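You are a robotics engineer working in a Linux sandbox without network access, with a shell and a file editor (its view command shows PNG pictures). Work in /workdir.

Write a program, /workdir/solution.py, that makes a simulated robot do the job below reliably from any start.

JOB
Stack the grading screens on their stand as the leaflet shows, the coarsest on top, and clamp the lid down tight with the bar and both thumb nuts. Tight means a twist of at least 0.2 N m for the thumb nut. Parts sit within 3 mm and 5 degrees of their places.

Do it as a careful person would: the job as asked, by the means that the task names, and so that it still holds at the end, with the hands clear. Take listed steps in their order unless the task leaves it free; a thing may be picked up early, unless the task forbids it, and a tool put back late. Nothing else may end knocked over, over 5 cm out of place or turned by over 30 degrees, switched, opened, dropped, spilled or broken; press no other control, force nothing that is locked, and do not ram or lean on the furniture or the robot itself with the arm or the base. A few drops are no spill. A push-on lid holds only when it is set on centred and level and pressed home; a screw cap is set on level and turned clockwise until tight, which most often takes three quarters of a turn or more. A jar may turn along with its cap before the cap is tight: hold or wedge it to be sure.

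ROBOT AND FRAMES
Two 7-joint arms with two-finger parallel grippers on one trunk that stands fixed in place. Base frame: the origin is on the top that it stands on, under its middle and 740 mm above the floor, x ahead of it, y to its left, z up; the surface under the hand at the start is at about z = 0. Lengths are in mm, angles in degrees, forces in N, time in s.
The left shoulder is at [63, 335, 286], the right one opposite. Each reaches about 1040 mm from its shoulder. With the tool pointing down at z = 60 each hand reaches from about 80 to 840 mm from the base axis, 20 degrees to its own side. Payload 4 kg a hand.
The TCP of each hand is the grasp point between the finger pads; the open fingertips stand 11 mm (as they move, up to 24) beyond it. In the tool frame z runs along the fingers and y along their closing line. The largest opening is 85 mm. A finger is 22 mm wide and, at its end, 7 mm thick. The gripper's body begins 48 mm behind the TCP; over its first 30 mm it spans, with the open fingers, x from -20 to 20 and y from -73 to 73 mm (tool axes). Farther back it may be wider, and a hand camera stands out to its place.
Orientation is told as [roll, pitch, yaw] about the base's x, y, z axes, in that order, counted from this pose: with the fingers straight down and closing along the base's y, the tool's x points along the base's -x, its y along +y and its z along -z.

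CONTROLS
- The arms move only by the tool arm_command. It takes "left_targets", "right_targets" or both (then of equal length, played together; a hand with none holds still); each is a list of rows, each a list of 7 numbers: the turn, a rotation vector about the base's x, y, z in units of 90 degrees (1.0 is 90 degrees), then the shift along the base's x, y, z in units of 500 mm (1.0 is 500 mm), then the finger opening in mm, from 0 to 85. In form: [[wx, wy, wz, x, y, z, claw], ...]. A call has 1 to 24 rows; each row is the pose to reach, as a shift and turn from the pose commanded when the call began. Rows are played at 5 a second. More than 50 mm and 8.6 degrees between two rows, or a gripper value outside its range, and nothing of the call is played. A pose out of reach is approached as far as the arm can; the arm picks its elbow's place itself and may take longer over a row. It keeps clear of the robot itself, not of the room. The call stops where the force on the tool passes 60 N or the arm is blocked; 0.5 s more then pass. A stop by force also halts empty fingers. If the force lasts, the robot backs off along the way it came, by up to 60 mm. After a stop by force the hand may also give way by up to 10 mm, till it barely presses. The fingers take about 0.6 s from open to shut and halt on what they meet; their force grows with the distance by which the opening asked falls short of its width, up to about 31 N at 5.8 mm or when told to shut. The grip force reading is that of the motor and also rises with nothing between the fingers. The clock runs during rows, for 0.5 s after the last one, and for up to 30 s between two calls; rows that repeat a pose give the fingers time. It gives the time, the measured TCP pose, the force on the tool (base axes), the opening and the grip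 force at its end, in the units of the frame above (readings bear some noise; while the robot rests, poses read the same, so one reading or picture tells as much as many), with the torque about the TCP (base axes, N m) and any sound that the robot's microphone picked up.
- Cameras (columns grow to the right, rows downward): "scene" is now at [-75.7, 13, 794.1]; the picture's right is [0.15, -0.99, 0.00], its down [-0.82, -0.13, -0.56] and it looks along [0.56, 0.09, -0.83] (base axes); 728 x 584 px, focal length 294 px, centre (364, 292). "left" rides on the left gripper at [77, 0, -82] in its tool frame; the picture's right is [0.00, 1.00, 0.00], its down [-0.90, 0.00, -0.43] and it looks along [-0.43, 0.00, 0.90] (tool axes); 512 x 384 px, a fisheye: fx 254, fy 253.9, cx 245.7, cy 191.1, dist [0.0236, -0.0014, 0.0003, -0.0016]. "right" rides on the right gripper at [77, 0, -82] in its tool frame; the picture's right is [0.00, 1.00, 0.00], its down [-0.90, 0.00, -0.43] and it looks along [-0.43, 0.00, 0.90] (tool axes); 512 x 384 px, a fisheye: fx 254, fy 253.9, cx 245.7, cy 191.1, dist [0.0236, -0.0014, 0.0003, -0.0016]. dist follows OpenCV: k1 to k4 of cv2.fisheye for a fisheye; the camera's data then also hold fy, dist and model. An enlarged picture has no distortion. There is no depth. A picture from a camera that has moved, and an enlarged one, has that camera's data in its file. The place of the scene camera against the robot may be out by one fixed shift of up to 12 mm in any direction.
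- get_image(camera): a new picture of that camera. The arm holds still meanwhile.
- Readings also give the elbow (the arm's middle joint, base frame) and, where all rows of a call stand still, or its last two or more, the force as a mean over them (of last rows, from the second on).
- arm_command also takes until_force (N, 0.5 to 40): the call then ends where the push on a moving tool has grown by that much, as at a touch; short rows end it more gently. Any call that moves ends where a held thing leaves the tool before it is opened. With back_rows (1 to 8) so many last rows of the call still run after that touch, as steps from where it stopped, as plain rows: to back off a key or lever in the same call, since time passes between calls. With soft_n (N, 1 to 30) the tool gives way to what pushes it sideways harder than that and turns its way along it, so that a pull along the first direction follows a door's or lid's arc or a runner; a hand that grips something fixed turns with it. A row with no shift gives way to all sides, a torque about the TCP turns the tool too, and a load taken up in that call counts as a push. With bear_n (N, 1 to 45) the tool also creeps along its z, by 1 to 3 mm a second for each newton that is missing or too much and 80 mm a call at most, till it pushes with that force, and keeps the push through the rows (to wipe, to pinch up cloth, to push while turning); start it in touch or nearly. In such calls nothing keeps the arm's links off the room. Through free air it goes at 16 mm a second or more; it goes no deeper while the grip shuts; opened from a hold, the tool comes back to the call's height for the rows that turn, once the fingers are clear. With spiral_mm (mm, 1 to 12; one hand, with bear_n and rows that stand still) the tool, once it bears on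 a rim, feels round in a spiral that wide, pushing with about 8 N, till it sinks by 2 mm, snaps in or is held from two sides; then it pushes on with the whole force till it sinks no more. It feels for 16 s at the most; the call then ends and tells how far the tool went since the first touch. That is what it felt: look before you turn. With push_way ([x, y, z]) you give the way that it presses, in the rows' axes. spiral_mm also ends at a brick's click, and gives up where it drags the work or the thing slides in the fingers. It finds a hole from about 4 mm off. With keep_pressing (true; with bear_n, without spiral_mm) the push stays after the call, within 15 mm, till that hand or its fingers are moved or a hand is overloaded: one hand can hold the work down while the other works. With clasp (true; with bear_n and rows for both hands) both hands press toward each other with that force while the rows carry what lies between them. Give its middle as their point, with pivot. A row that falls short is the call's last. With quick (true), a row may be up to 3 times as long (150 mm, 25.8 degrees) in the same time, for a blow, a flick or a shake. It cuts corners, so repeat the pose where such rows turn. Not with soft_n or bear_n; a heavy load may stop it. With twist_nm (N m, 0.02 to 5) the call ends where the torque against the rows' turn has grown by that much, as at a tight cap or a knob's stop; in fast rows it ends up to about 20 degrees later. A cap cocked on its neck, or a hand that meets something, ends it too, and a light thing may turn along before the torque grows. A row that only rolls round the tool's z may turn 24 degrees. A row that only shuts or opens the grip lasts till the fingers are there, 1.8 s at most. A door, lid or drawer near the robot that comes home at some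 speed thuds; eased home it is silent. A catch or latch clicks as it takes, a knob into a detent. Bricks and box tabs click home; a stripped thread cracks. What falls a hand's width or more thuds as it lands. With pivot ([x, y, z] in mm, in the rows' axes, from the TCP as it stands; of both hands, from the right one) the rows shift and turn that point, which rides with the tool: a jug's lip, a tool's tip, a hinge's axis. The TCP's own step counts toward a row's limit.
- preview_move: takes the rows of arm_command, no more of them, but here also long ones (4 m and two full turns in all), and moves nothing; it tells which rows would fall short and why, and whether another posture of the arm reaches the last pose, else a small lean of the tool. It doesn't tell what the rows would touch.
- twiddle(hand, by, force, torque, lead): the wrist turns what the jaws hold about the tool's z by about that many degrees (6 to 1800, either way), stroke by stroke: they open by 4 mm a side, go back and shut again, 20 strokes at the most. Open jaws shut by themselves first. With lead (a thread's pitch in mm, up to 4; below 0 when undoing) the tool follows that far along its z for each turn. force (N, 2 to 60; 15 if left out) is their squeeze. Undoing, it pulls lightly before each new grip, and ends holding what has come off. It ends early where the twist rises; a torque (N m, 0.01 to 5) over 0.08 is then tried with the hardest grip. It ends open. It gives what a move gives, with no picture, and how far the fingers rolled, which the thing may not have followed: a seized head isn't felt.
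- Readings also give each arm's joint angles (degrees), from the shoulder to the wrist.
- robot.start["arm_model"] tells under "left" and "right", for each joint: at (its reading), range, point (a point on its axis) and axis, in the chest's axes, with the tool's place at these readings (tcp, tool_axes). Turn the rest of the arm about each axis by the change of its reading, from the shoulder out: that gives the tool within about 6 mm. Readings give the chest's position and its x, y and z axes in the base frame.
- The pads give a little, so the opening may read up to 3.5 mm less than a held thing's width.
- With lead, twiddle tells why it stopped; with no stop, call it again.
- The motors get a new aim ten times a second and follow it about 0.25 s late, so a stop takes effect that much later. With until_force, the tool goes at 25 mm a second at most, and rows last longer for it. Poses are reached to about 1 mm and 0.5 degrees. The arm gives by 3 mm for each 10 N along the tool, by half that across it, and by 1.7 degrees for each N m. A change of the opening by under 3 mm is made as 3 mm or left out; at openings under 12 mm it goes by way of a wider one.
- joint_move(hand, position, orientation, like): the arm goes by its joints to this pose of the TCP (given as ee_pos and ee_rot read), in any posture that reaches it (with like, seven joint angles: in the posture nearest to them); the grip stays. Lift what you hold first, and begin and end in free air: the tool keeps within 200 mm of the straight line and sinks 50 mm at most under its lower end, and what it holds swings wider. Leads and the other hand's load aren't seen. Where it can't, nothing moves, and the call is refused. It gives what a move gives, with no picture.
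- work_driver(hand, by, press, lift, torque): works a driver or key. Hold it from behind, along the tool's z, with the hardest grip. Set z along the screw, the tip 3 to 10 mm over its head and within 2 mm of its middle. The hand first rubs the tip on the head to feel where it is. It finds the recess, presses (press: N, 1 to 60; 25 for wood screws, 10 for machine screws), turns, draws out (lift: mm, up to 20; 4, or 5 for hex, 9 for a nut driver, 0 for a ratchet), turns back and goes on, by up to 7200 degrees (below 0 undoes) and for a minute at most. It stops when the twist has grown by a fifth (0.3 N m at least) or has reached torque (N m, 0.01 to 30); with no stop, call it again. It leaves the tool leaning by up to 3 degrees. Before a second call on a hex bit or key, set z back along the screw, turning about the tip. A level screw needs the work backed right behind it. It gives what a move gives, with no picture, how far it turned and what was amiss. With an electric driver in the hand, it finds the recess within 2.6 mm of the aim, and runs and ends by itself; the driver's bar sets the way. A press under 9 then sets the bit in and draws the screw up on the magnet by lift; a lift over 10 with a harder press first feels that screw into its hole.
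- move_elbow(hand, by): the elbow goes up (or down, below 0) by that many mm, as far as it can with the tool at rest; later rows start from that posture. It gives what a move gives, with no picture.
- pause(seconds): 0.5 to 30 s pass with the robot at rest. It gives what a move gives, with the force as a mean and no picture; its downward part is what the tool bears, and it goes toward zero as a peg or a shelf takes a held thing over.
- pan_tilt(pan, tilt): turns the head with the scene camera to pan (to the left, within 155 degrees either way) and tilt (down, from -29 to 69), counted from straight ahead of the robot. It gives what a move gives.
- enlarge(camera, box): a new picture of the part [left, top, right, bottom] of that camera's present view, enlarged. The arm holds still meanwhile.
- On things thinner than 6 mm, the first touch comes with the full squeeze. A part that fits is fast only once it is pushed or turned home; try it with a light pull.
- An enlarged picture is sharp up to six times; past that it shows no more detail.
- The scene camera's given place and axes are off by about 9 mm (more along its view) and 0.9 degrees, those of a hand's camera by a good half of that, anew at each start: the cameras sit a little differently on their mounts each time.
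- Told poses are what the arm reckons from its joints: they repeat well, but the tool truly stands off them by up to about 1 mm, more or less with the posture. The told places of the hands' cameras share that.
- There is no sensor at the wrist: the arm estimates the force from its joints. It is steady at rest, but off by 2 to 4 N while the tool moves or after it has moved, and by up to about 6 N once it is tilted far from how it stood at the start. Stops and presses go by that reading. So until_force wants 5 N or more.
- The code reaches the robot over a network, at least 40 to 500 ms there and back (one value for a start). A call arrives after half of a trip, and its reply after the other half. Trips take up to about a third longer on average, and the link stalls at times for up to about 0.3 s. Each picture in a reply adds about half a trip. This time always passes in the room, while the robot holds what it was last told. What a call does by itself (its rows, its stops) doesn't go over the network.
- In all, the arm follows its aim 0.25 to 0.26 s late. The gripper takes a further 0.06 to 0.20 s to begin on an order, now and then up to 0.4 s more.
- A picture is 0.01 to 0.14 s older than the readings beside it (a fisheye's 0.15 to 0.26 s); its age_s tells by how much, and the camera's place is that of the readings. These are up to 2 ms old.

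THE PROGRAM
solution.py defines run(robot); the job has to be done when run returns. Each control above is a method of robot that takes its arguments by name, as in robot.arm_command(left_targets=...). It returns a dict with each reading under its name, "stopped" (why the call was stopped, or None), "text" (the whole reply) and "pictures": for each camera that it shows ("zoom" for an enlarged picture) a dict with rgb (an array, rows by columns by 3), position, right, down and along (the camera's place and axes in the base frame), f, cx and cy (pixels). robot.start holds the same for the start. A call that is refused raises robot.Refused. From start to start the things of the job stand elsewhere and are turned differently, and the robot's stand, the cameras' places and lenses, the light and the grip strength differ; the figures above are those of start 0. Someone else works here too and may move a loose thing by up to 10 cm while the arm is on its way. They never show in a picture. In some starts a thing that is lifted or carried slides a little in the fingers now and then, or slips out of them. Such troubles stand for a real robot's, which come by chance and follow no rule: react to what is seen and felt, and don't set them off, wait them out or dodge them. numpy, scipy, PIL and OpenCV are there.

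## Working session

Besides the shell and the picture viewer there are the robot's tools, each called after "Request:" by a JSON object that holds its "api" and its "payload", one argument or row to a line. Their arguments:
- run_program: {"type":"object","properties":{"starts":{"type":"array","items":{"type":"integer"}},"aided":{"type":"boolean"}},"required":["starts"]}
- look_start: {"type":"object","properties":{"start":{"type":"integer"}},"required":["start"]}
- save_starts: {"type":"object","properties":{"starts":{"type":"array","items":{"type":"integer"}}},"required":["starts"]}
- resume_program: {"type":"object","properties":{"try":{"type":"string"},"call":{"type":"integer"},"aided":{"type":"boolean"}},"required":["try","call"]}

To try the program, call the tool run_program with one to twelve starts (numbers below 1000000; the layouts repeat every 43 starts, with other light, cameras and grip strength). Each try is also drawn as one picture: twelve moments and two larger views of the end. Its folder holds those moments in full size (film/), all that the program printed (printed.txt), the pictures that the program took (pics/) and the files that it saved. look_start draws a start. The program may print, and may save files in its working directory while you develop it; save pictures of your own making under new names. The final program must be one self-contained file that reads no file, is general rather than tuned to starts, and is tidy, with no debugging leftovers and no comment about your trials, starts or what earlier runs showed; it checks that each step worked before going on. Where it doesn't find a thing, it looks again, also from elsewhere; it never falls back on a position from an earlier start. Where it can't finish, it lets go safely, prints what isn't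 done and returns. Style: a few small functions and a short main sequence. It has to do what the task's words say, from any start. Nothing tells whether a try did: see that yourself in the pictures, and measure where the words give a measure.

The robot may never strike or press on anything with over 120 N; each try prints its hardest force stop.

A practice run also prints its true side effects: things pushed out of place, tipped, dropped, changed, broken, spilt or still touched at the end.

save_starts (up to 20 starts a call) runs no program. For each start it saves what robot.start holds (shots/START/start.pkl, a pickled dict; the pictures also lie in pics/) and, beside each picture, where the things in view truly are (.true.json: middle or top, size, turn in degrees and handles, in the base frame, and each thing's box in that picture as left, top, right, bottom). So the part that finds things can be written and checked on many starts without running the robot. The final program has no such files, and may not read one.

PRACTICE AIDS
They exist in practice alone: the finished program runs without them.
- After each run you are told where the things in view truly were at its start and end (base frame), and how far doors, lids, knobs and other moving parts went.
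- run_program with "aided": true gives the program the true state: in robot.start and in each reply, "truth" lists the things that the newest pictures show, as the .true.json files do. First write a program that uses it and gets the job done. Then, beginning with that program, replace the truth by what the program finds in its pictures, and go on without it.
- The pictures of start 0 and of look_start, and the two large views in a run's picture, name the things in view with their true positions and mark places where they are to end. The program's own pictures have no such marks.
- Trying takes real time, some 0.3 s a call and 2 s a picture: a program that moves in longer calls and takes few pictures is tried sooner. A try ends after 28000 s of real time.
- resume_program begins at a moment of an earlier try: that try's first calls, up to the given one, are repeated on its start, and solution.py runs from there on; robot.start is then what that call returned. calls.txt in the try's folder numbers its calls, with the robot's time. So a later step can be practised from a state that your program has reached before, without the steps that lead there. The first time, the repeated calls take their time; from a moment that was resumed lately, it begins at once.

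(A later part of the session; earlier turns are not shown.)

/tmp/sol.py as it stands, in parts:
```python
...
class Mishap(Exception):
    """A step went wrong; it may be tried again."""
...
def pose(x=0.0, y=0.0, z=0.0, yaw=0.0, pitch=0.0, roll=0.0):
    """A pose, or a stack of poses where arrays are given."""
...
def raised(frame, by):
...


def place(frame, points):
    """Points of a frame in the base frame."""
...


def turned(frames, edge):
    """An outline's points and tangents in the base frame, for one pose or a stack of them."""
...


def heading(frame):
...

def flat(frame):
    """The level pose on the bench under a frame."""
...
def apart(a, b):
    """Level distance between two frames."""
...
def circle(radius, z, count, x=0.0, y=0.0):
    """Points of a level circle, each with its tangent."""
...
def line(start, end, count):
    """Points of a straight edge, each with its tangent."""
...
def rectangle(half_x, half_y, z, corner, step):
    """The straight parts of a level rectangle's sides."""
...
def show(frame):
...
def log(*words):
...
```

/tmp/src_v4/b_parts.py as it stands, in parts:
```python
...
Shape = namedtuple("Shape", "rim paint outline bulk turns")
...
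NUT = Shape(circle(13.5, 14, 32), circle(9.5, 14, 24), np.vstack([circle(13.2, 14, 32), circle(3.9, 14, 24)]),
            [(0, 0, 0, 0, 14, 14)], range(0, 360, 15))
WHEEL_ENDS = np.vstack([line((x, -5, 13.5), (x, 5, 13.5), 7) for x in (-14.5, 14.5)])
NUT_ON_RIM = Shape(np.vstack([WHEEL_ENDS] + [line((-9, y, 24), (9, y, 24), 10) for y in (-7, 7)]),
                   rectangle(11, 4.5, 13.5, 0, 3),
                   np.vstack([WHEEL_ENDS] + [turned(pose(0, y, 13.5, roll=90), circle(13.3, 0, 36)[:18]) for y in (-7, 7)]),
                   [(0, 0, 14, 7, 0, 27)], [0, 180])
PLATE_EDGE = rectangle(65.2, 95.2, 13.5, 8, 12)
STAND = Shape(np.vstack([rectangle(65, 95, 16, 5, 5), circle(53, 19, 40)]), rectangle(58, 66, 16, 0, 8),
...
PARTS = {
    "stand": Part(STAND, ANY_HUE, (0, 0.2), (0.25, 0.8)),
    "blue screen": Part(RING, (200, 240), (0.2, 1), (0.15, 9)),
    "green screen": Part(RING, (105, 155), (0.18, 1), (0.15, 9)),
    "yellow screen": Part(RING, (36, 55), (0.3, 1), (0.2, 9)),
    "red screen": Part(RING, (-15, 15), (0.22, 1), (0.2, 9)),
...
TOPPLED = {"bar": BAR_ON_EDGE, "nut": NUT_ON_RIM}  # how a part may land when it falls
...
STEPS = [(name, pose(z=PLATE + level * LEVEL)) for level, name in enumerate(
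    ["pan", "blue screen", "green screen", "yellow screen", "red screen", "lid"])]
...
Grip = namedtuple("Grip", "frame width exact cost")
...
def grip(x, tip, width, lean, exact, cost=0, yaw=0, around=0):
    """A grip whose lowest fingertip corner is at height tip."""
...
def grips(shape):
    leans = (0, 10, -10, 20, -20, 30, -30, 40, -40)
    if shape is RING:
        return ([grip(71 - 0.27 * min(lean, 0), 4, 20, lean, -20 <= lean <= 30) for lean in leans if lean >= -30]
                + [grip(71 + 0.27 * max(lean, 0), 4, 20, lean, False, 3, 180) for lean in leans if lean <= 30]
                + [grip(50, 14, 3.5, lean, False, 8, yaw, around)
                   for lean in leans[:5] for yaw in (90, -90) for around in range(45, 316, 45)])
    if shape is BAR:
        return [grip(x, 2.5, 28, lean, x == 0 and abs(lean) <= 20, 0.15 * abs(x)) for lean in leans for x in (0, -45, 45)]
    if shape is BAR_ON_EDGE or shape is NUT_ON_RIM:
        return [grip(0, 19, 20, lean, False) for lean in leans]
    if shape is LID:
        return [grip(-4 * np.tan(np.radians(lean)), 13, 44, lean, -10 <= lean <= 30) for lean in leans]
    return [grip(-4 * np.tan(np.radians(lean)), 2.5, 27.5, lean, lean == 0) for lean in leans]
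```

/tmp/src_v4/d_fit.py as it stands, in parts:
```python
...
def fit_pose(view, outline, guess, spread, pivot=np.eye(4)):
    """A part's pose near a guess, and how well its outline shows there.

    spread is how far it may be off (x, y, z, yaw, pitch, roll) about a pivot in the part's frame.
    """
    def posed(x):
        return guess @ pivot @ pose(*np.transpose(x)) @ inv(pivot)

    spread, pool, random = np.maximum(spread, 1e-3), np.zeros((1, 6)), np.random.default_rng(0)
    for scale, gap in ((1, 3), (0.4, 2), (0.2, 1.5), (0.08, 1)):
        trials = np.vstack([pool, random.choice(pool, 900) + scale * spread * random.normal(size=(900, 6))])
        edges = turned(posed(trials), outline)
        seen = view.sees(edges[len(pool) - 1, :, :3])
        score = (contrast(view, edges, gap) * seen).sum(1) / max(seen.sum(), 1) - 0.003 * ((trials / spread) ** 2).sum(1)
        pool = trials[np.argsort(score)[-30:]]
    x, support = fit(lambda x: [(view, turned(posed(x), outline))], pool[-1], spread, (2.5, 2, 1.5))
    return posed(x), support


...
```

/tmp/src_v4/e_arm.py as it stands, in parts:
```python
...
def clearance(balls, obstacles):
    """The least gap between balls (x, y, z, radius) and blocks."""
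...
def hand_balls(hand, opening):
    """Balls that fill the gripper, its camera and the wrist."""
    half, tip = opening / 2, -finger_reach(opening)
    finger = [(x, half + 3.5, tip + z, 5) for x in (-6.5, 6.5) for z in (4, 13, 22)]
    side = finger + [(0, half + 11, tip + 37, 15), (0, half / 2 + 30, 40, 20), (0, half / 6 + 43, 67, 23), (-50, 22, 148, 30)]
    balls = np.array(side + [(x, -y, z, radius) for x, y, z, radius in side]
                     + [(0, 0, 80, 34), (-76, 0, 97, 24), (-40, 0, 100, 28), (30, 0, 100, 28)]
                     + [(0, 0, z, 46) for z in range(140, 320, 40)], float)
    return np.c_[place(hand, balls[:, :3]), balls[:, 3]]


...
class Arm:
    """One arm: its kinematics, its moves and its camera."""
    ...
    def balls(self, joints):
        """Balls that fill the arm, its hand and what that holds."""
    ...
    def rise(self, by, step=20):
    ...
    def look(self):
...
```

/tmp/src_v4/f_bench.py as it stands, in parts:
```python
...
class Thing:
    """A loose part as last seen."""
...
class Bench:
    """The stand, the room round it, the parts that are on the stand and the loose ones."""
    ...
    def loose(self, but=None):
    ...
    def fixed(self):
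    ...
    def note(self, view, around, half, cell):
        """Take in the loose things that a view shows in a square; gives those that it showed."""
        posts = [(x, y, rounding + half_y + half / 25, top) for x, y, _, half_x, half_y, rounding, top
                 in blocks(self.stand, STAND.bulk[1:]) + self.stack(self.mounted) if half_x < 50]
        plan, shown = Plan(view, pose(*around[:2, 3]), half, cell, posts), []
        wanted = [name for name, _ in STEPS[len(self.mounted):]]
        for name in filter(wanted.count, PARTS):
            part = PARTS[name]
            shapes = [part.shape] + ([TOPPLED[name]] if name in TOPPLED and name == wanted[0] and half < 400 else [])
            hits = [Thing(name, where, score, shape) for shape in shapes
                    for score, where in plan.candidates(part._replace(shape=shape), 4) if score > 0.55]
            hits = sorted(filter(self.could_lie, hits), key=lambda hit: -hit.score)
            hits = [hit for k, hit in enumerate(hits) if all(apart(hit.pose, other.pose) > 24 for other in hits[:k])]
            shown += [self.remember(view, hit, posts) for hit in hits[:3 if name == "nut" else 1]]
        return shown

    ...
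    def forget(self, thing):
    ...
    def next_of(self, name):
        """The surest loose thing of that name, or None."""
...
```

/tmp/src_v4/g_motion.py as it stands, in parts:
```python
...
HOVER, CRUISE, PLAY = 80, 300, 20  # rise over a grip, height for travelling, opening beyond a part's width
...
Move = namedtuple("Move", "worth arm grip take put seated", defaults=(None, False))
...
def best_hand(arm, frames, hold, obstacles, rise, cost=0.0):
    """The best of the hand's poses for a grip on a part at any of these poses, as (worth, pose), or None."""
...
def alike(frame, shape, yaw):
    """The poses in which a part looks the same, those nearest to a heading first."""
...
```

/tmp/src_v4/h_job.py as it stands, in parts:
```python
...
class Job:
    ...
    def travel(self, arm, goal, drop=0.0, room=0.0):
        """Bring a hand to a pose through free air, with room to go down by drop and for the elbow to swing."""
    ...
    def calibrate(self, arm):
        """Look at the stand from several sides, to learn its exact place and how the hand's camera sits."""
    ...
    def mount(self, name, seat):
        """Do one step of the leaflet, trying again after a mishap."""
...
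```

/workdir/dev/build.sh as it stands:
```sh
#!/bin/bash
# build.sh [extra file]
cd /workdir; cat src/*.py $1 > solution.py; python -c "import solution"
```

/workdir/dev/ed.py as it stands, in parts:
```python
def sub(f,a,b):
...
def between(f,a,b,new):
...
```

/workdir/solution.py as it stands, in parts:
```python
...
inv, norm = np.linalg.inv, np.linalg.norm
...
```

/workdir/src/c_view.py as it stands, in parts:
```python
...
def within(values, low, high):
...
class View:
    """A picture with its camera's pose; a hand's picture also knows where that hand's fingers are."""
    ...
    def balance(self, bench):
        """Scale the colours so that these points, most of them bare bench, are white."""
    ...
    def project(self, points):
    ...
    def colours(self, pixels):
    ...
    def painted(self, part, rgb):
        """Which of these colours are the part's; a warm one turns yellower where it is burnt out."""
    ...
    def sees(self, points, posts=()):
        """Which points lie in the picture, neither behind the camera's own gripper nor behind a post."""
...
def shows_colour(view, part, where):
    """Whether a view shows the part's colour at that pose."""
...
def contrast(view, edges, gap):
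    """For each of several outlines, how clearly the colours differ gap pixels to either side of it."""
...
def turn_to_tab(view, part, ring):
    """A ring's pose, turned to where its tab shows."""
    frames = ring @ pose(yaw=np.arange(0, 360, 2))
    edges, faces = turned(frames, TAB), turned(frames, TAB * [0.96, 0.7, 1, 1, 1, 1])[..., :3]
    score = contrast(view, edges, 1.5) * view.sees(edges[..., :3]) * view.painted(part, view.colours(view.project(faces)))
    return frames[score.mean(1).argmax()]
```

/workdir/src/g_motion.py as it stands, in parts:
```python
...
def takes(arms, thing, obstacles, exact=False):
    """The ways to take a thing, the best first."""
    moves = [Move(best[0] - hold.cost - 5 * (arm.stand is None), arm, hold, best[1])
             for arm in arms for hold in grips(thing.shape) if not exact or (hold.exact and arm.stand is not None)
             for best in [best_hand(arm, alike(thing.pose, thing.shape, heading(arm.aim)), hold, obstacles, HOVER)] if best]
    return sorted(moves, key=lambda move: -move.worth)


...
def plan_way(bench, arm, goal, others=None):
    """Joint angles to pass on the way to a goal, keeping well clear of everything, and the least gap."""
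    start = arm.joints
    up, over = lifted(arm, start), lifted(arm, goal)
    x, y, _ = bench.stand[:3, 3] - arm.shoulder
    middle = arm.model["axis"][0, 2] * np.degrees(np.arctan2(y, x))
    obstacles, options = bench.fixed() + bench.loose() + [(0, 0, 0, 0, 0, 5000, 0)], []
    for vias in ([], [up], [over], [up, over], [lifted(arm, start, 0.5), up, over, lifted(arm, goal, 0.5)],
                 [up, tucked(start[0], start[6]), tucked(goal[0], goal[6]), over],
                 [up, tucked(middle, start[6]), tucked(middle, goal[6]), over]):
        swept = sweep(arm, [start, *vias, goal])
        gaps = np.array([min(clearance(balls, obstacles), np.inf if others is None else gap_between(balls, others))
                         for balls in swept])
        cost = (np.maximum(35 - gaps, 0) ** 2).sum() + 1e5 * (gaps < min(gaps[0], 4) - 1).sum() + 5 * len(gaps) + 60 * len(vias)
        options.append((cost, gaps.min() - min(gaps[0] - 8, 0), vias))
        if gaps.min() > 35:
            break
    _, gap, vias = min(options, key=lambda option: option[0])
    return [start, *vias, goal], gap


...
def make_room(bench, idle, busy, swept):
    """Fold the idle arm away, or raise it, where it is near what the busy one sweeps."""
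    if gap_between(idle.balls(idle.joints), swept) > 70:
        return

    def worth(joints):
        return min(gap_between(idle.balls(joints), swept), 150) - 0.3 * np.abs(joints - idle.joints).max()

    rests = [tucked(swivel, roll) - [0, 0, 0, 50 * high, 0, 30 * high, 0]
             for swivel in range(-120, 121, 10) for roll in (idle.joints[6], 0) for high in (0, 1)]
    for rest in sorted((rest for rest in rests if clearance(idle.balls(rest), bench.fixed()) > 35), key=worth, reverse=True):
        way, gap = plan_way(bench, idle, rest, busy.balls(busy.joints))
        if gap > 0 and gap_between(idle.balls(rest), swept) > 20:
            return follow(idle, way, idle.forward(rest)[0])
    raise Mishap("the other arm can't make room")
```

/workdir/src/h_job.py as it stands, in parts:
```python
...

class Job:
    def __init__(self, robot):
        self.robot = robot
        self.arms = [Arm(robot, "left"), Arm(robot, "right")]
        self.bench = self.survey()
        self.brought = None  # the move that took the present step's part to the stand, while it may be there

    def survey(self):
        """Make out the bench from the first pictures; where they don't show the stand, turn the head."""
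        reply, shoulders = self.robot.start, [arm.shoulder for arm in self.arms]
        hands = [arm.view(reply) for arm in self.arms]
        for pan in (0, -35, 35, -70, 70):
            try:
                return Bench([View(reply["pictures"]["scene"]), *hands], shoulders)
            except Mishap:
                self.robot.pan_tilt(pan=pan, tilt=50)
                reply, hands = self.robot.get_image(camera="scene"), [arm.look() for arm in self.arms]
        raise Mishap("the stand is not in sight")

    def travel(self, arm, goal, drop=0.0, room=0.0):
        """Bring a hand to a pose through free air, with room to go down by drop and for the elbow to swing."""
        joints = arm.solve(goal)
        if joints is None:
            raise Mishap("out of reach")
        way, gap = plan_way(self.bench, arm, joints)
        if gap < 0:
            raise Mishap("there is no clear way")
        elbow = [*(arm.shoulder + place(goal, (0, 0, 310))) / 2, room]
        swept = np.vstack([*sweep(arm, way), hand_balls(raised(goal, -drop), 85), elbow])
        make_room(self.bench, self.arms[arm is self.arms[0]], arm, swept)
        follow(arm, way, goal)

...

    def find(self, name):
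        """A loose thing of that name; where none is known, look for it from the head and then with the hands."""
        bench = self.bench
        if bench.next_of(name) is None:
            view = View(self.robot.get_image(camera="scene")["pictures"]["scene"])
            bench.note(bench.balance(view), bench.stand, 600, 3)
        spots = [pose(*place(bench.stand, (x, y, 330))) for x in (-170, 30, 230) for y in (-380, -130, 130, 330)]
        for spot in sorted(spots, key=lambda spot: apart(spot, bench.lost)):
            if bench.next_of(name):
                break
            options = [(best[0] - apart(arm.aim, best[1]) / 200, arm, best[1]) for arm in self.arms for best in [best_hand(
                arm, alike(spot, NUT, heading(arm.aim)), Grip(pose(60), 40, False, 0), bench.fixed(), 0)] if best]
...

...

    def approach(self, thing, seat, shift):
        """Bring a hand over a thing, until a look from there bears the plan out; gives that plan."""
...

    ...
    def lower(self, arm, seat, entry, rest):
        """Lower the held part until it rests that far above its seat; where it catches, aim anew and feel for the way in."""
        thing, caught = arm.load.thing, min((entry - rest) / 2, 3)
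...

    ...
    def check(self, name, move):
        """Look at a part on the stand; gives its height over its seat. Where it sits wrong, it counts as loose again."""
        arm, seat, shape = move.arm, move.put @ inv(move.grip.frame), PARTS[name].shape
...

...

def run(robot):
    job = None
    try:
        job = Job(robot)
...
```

```bash
cd /workdir; python - <<'E'
import sys; sys.path.insert(0,'dev')
from ed import *
sub('b_parts.py','''NUT_ON_RIM = Shape(np.vstack([WHEEL_ENDS] + [line((-9, y, 24), (9, y, 24), 10) for y in (-7, 7)]),
                   rectangle(11, 4.5, 13.5, 0, 3),
                   np.vstack([WHEEL_ENDS] + [turned(pose(0, y, 13.5, roll=90), circle(13.3, 0, 36)[:18]) for y in (-7, 7)]),
                   [(0, 0, 14, 7, 0, 27)], [0, 180])
''','''WHEEL_ARCS = np.vstack([turned(pose(0, y, 13.5, roll=90), circle(13.3, 0, 36)[:18]) for y in (-7, 7)])
NUT_ON_RIM = Shape(np.vstack([WHEEL_ENDS] + [line((-9, y, 24), (9, y, 24), 10) for y in (-7, 7)]),
                   rectangle(11, 4.5, 13.5, 0, 3), np.vstack([WHEEL_ENDS, WHEEL_ARCS]),
                   [(0, 0, 14, 7, 0, 27)], [0, 180])
''')
sub('b_parts.py','''        return [grip(x, 2.5, 28, lean, x == 0 and abs(lean) <= 20, 0.15 * abs(x)) for lean in leans for x in (0, -45, 45)]
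''','''        return [grip(x, 2.5, 28, lean, x == 0 and abs(lean) <= 20, 0.15 * abs(x))
                for lean in leans for x in (0, -45, 45)]
''')
sub('c_view.py','''    score = contrast(view, edges, 1.5) * view.sees(edges[..., :3]) * view.painted(part, view.colours(view.project(faces)))
''','''    painted = view.painted(part, view.colours(view.project(faces)))
    score = contrast(view, edges, 1.5) * view.sees(edges[..., :3]) * painted
''')
sub('d_fit.py','''        score = (contrast(view, edges, gap) * seen).sum(1) / max(seen.sum(), 1) - 0.003 * ((trials / spread) ** 2).sum(1)
        pool = trials[np.argsort(score)[-30:]]
''','''        score = (contrast(view, edges, gap) * seen).sum(1) / max(seen.sum(), 1)
        pool = trials[np.argsort(score - 0.003 * ((trials / spread) ** 2).sum(1))[-30:]]
''')
sub('e_arm.py','''    finger = [(x, half + 3.5, tip + z, 5) for x in (-6.5, 6.5) for z in (4, 13, 22)]
    side = finger + [(0, half + 11, tip + 37, 15), (0, half / 2 + 30, 40, 20), (0, half / 6 + 43, 67, 23), (-50, 22, 148, 30)]
''','''    side = [(x, half + 3.5, tip + z, 5) for x in (-6.5, 6.5) for z in (4, 13, 22)]
    side += [(0, half + 11, tip + 37, 15), (0, half / 2 + 30, 40, 20), (0, half / 6 + 43, 67, 23), (-50, 22, 148, 30)]
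''')
sub('f_bench.py','''            shapes = [part.shape] + ([TOPPLED[name]] if name in TOPPLED and name == wanted[0] and half < 400 else [])
            hits = [Thing(name, where, score, shape) for shape in shapes
''','''            shapes = [part.shape] + ([TOPPLED[name]] if name in TOPPLED and name == wanted[0] and half < 400 else [])
            hits = [Thing(name, where, score, shape) for shape in shapes
''')
sub('g_motion.py','''    moves = [Move(best[0] - hold.cost - 5 * (arm.stand is None), arm, hold, best[1])
             for arm in arms for hold in grips(thing.shape) if not exact or (hold.exact and arm.stand is not None)
             for best in [best_hand(arm, alike(thing.pose, thing.shape, heading(arm.aim)), hold, obstacles, HOVER)] if best]
    return sorted(moves, key=lambda move: -move.worth)
''','''    moves = []
    for arm in arms:
        frames = alike(thing.pose, thing.shape, heading(arm.aim))
        for hold in grips(thing.shape):
            suits = not exact or (hold.exact and arm.stand is not None)
            best = suits and best_hand(arm, frames, hold, obstacles, HOVER)
            if best:
                moves.append(Move(best[0] - hold.cost - 5 * (arm.stand is None), arm, hold, best[1]))
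    return sorted(moves, key=lambda move: -move.worth)
''')
sub('g_motion.py','''        cost = (np.maximum(35 - gaps, 0) ** 2).sum() + 1e5 * (gaps < min(gaps[0], 4) - 1).sum() + 5 * len(gaps) + 60 * len(vias)
        options.append((cost, gaps.min() - min(gaps[0] - 8, 0), vias))
''','''        risk = (np.maximum(35 - gaps, 0) ** 2).sum() + 1e5 * (gaps < min(gaps[0], 4) - 1).sum()
        options.append((risk + 5 * len(gaps) + 60 * len(vias), gaps.min() - min(gaps[0] - 8, 0), vias))
''')
sub('g_motion.py','''    for rest in sorted((rest for rest in rests if clearance(idle.balls(rest), bench.fixed()) > 35), key=worth, reverse=True):
''','''    rests = [rest for rest in rests if clearance(idle.balls(rest), bench.fixed()) > 35]
    for rest in sorted(rests, key=worth, reverse=True):
''')
between('h_job.py','class Job:','    def travel','''class Job:
    """The steps of the job, and how each is checked."""

    def __init__(self, robot):
        self.robot, self.bench = robot, None
        self.arms = [Arm(robot, "left"), Arm(robot, "right")]
        self.brought = None  # the move that took the present step's part to the stand, while it may be there

    def survey(self):
        """Make out the bench from the first pictures; where they don't show the stand, turn the head."""
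        reply, shoulders = self.robot.start, [arm.shoulder for arm in self.arms]
        hands = [arm.view(reply) for arm in self.arms]
        for pan in (0, -35, 35, -70, 70, 0):
            with suppress(Mishap):
                self.bench = Bench([View(reply["pictures"]["scene"]), *hands], shoulders)
                return
            self.robot.pan_tilt(pan=pan, tilt=50)
            reply, hands = self.robot.get_image(camera="scene"), [arm.look() for arm in self.arms]
        raise Mishap("the stand is not in sight")

''')
between('h_job.py','    def find(self','    def approach','''    def scout(self, spot):
        """Look down from a spot with the hand that gets there best."""
        options = []
        for arm in self.arms:
            frames = alike(spot, NUT, heading(arm.aim))
            best = best_hand(arm, frames, Grip(pose(60), 40, False, 0), self.bench.fixed(), 0)
            options += [(best[0] - apart(arm.aim, best[1]) / 200, arm, best[1])] if best else []
        if options:
            _, arm, hand = max(options, key=lambda option: option[0])
            self.travel(arm, hand)
            self.bench.note(self.look(arm), spot, 330, 2.5)

    def find(self, name):
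        """A loose thing of that name; where none is known, look for it from the head and then with the hands."""
        bench = self.bench
        if bench.next_of(name) is None:
            view = View(self.robot.get_image(camera="scene")["pictures"]["scene"])
            bench.note(bench.balance(view), bench.stand, 600, 3)
        spots = [pose(*place(bench.stand, (x, y, 330))) for x in (-170, 30, 230) for y in (-380, -130, 130, 330)]
        for spot in sorted(spots, key=lambda spot: apart(spot, bench.lost)):
            if bench.next_of(name) is None:
                with suppress(Mishap):
                    self.scout(spot)
        if bench.next_of(name) is None:
            raise Mishap(f"no {name} is to be seen")
        return bench.next_of(name)

    def inspect(self, arm, thing):
        """Measure a thing from just above; it is forgotten where it isn't there."""
        view, small = self.look(arm), thing.name == "nut"
        there = not thing.on_bench or thing in self.bench.note(view, thing.pose, 220, 2)
        turn, lean = 3 * (len(thing.shape.turns) < 3), 0 if small else 4
        guess = raised(flat(thing.pose), arm.level) if thing.on_bench else thing.pose
        where, support = fit_pose(view, thing.shape.outline, guess, (2, 2, 0, turn, 0, 0))
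        there = there or (not small and support > 0.55 and shows_colour(view, PARTS[thing.name], where))
        if not thing.on_bench or (there and support < 0.55 and not small):
            tilted, better = fit_pose(view, thing.shape.outline, where, (3, 3, 4, turn, lean, lean))
            if better > support + 0.15 * thing.on_bench and tilted[2, 3] > arm.level - 1.5:
                where, support = tilted, better
        log("inspect", thing.name, there, show(where), thing.score, support, thing.shape is not PARTS[thing.name].shape and "TOPPLED")
        if not there or support < 0.4:
            self.bench.forget(thing)
            raise Mishap(f"the {thing.name} isn't where it was")
        thing.pose = where

''')
sub('h_job.py','''        """Lower the held part until it rests that far above its seat; where it catches, aim anew and feel for the way in."""''',
'''        """Lower the held part till it rests that far above its seat; where it catches, aim anew and feel the way."""''')
sub('h_job.py','''        """Look at a part on the stand; gives its height over its seat. Where it sits wrong, it counts as loose again."""''',
'''        """Look at a part on the stand; gives its height over its seat. Where it sits wrong, it counts as loose."""''')
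between('h_job.py','\n\ndef run(robot):',None,'''
    def withdraw(self):
        """Lift both hands clear of the work."""
        for arm in self.arms:
            with suppress(Mishap):
                arm.rise(max(CRUISE - arm.aim[2, 3], 0))


def run(robot):
    job, left = Job(robot), list(STEPS)
    try:
        job.survey()
        for arm in job.arms * 2:
            if arm.stand is None:
                job.calibrate(arm)
        while left:
            job.mount(*left[0])
            left.pop(0)
    except Mishap as mishap:
        print(f"Not done: {', '.join(name for name, _ in left)}, because {mishap}.")
    job.withdraw()
''')
E
awk 'length>120 {print FILENAME": "FNR": "$0}' src/[a-h]*.py; dev/build.sh; sed -n 1,60p dev/dry.py
```

```text
src/f_bench.py: 54:         log("room", [int(v) for v in self.limits], [(t.name, t.pose[:2, 3].round().tolist(), round(t.score, 2)) for t in self.things])
src/f_bench.py: 101:         inside = (points[:, 0] < 330) & (points[:, 0] > np.where(points[:, 1] < -30, back, foot)) & (points[:, 1] < side)
src/h_job.py: 106:         log("inspect", thing.name, there, show(where), thing.score, support, thing.shape is not PARTS[thing.name].shape and "TOPPLED")
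src/h_job.py: 117:             log("take", thing.name, arm.side, move.seated, round(move.worth, 1), show(move.take), move.put is not None and show(move.put))
src/h_job.py: 195:                 log("spiral", show(inv(seat) @ arm.hand @ held), round((arm.hand - goal)[2, 3], 1), arm.reading["text"].splitlines()[-1])
"""kinematic dry run: no pictures, true positions"""
import sys; sys.path.insert(0,'/workdir/dev')
from offline import *
from scipy.spatial.transform import Rotation as Rot
class Kin:
    class Refused(Exception): pass
    def __init__(s,st):
        s.start=st; s.r={k:v for k,v in st.items() if k!='pictures'}; s.t=0; s.n=0; s.gap=(99,''); s.self=999
    def put(s,a,P,q):
        sd=a.side; s.r=dict(s.r); s.r[sd+'_ee_pos']=P[:3,3].tolist(); s.r[sd+'_ee_rot']=Rot.from_matrix(P[:3,:3]).as_euler('xyz',degrees=True).tolist(); s.r[sd+'_joint angles']=list(q); s.r['stopped']=None; s.n+=1
        o=s.arms[a is s.arms[0]]; s.self=min(s.self,m.gap_between(a.balls(q),o.balls(o.joints)))
        return s.r
    def joint_move(s,hand,position,orientation,like):
        a=s.arms[hand=='right']; s.t+=1+np.abs(np.array(like)-a.joints).max()/25
        for balls in m.sweep(a,[a.joints,np.array(like)]):
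            g=m.clearance(balls,s.bench.fixed()+s.bench.loose())
            if g<s.gap[0]: s.gap=(round(g),f'{len(s.bench.mounted)}{hand[0]}')
        return s.put(a,m.pose(*position,*orientation[::-1]),np.array(like))
    def arm_command(s,**k):
        a=s.arms['right_targets' in k]; rows=k[a.side+'_targets']; row=np.array(rows[-1]); P=a.hand; s.t+=0.8+0.2*len(rows)
        P[:3,3]+=row[3:6]*500; P[:3,:3]=Rot.from_rotvec(row[:3]*90,degrees=True).as_matrix()@P[:3,:3]
        q=a.solve(P) if np.abs(row[:6]).max()>1e-9 else a.joints
        if q is None: s.notes.append('UNREACH'+str(len(s.bench.mounted))); q=a.joints
        r=s.put(a,P,q); r[a.side+'_gripper_width']=row[6] if row[6] else s.width; return r
    def pause(s,seconds): return s.r
m.Arm.twist=lambda s,by,tq: s.jaws(48)
class Dry(m.Job):
    def find(s,name):
        if s.bench.next_of(name) is None: raise RuntimeError('FAIL lost %s'%name)
        return s.bench.next_of(name)
    def look(s,arm): return None
    def inspect(s,arm,thing): pass
    def measure_hold(s,arm): return arm.load.held
    def lower(s,arm,seat,entry,rest): arm.slide(m.raised(seat,rest)@m.inv(arm.load.held))
    def check(s,*a): pass
    def tighten(s,move): pass
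    def lift(s,thing,move):
        s.robot.width=move.grip.width; lean=np.degrees(np.arccos(min(1,move.take[2,2])))
        if not move.seated or move.worth<-10: s.robot.notes.append(f"{len(s.bench.mounted)}{thing.name.split()[0]}:{move.arm.side[0]} {'' if move.seated else 'SHIFT '}w{move.worth:.0f} l{lean:.0f}"+(' rim' if move.grip.width<5 else ''))
        super().lift(thing,move)
    def recover(s,e):
        if str(e) not in s.robot.notes: s.robot.notes.append(str(e))
        s.fails+=1
        if s.fails>1: raise RuntimeError('FAIL at %d'%len(s.bench.mounted))
        super().recover(e)
BASE={}
def setup(s,things=None):
    if s not in BASE:
        j=job(s); b=j.bench
        for v in b.views[1:]:
            if m.Plan(v,b.stand,170,2).candidates(m.PARTS['stand'],1)[0][0]>0.6: b.refine(v)
        b.things=[m.Thing(n,m.pose(x,y,0,a),1) for n,x,y,a in truth(s) if n!='leaflet']; b.measure_room(); BASE[s]=b,list(b.things)
    b,T=BASE[s]; R=Kin(start(s)); j=Dry.__new__(Dry); j.robot=R; j.arms=R.arms=[m.Arm(R,'left'),m.Arm(R,'right')]; j.bench=R.bench=b; R.notes=[]; j.fails=0; j.brought=None
    b.mounted=[]; b.felt=[]; b.things=things(b) if things else [m.Thing(t.name,t.pose,1) for t in T]
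    return j
def play(j):
    b=j.bench; t0=time.time(); R=j.robot; m.log=lambda *a:0
    m.fit_mount=lambda v,mt,st:(mt,st,1); b.refine=b.learn=lambda v:0; ok=True
    try:
        for a in j.arms: j.calibrate(a)
```

```bash
cd /workdir; python - <<'E'
import sys; sys.path.insert(0,'dev')
from ed import *
sub('f_bench.py','''        inside = (points[:, 0] < 330) & (points[:, 0] > np.where(points[:, 1] < -30, back, foot)) & (points[:, 1] < side)
        return view.balance(place(self.stand, points[inside & (norm(points, axis=1) > 110)]))
''','''        x, y, _ = points.T
        inside = within(x, np.where(y < -30, back, foot), 329) & (y < side) & (np.hypot(x, y) > 110)
        return view.balance(place(self.stand, points[inside]))
''')
E
cat > dev/final.sh <<'E'
#!/bin/bash
# final.sh: the tidy file, without the debugging part and the log lines
cd /workdir; cat src/[a-h]_*.py | grep -vE '^\s*log\(' > solution.py; python -c "import solution"; python -m pyflakes solution.py 2>/dev/null; wc -l solution.py; grep -nE 'log\(|show\(' solution.py
E
chmod +x dev/final.sh; dev/final.sh; dev/build.sh; sed -n 1,200p dev/offline.py | head -50; cat dev/sumup.py
```

```text
1250 solution.py
663:            warmth = np.log(rgb[..., 0] / rgb[..., 2])
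import sys,time; sys.path.insert(0,'/workdir/dev')
from lib import *
m=module()
class Fake:
    class Refused(Exception): pass
    def __init__(s,st): s.start=st
def job(s): return m.Job(Fake(start(s)))
if __name__=='__main__':
  for s in map(int,sys.argv[1:]):
    t=time.time(); j=job(s); b=j.bench; T=truth(s)
    print(s,'stand',m.show(b.stand),[int(v) for v in b.limits],'%.1fs'%(time.time()-t))
    out=[]
    for n,x,y,a in T:
        if n=='leaflet': continue
        c=[t for t in b.things if t.name==n and np.hypot(*(t.pose[:2,3]-[x,y]))<60]
        if not c: out.append(f'MISSING {n} {x:.0f},{y:.0f}'); continue
        t=c[0]; t.ok=1; per={1:360,2:180}.get(len(t.shape.turns)); da=0 if not per else (m.heading(t.pose)-a+per/2)%per-per/2
        d=np.hypot(*(t.pose[:2,3]-[x,y]))
        if d>20 or abs(da)>10 or t.score<.62: out.append(f'{n} d{d:.0f} a{da:.0f} s{t.score:.2f}')
    out+=[f'FALSE {t.name} {t.pose[:2,3].round()} {t.score:.2f}' for t in b.things if not hasattr(t,'ok')]
    print('    ',' | '.join(out),flush=True)
"""sumup.py RUNPREFIX: one line per try from its log"""
import sys,glob,re,os,pickle,numpy as np
for d in sorted(glob.glob(f'/workdir/runs/{sys.argv[1]}*'),key=lambda d:int(d.split('start')[-1])):
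    if not os.path.exists(d+'/log.txt'): print(d,'no log'); continue
    L=open(d+'/log.txt').read().splitlines()
    body=[l.split('] ',1)[1] for l in L if '] ' in l]
    k=[i for i,l in enumerate(body) if l.startswith('STEP 8')]; k=k[0] if k else len(body)
    tight='+'.join(str(sum(l.startswith('twiddle the twist') for l in b)) for b in (body[:k],body[k:]))
    downs=[float(l.split(') ')[1].split()[0]) for l in body if l.startswith('down')]
    sup=[float(l.split()[-2]) for l in body if l.startswith('inspect') and ' True (' in l]
    chk=[np.hypot(*map(float,l.split('(')[1].split()[:2])) for l in body if l.startswith('check') and 'True' in l]
    ex=[w for w in ('spiral','TOPPLED','STOP arm_command stopped in row','HEARD') if any(w in l and 'left the tool' not in l for l in body)]
    shifts=len({l.split()[1] for l in body if re.match(r'take .* (left|right) False',l)})
    cal=[l.split()[-1] for l in body if l.startswith('calibrated')]
    print(os.path.basename(d),L[-1].split(']')[0]+']','cal',*cal,'tight',tight,'down',min(downs,default=0),max(downs,default=0),'insp',min(sup,default=0),'chk',round(max(chk,default=0),1),'shift',shifts,*ex)
```

```bash
cd /workdir; sed -i 's/^def job(s): return m.Job(Fake(start(s)))/def job(s):\n    j=m.Job(Fake(start(s))); j.survey(); return j/' dev/offline.py; ls shots | tr '\n' ' '; OMP_NUM_THREADS=1 python dev/offline.py 0 3 7 12
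```

```text
0 1 10 11 12 13 14 15 16 17 18 19 2 3 4 5 6 7 8 9 0 stand (334.0 -13.0 0.0 | 180.0 0.0 0.0) [-410, 470, -205] 9.5s
     pan d11 a-2 s0.57
3 stand (535.0 -322.0 0.0 | -132.0 0.0 0.0) [-405, 480, -195] 8.7s
     pan d11 a1 s0.55
7 stand (535.0 -319.0 0.0 | -138.0 0.0 0.0) [-370, 475, -195] 8.4s
     
12 stand (331.0 -199.0 0.0 | 180.0 0.0 0.0) [-410, 480, -210] 8.6s
     MISSING nut 157,-561
```

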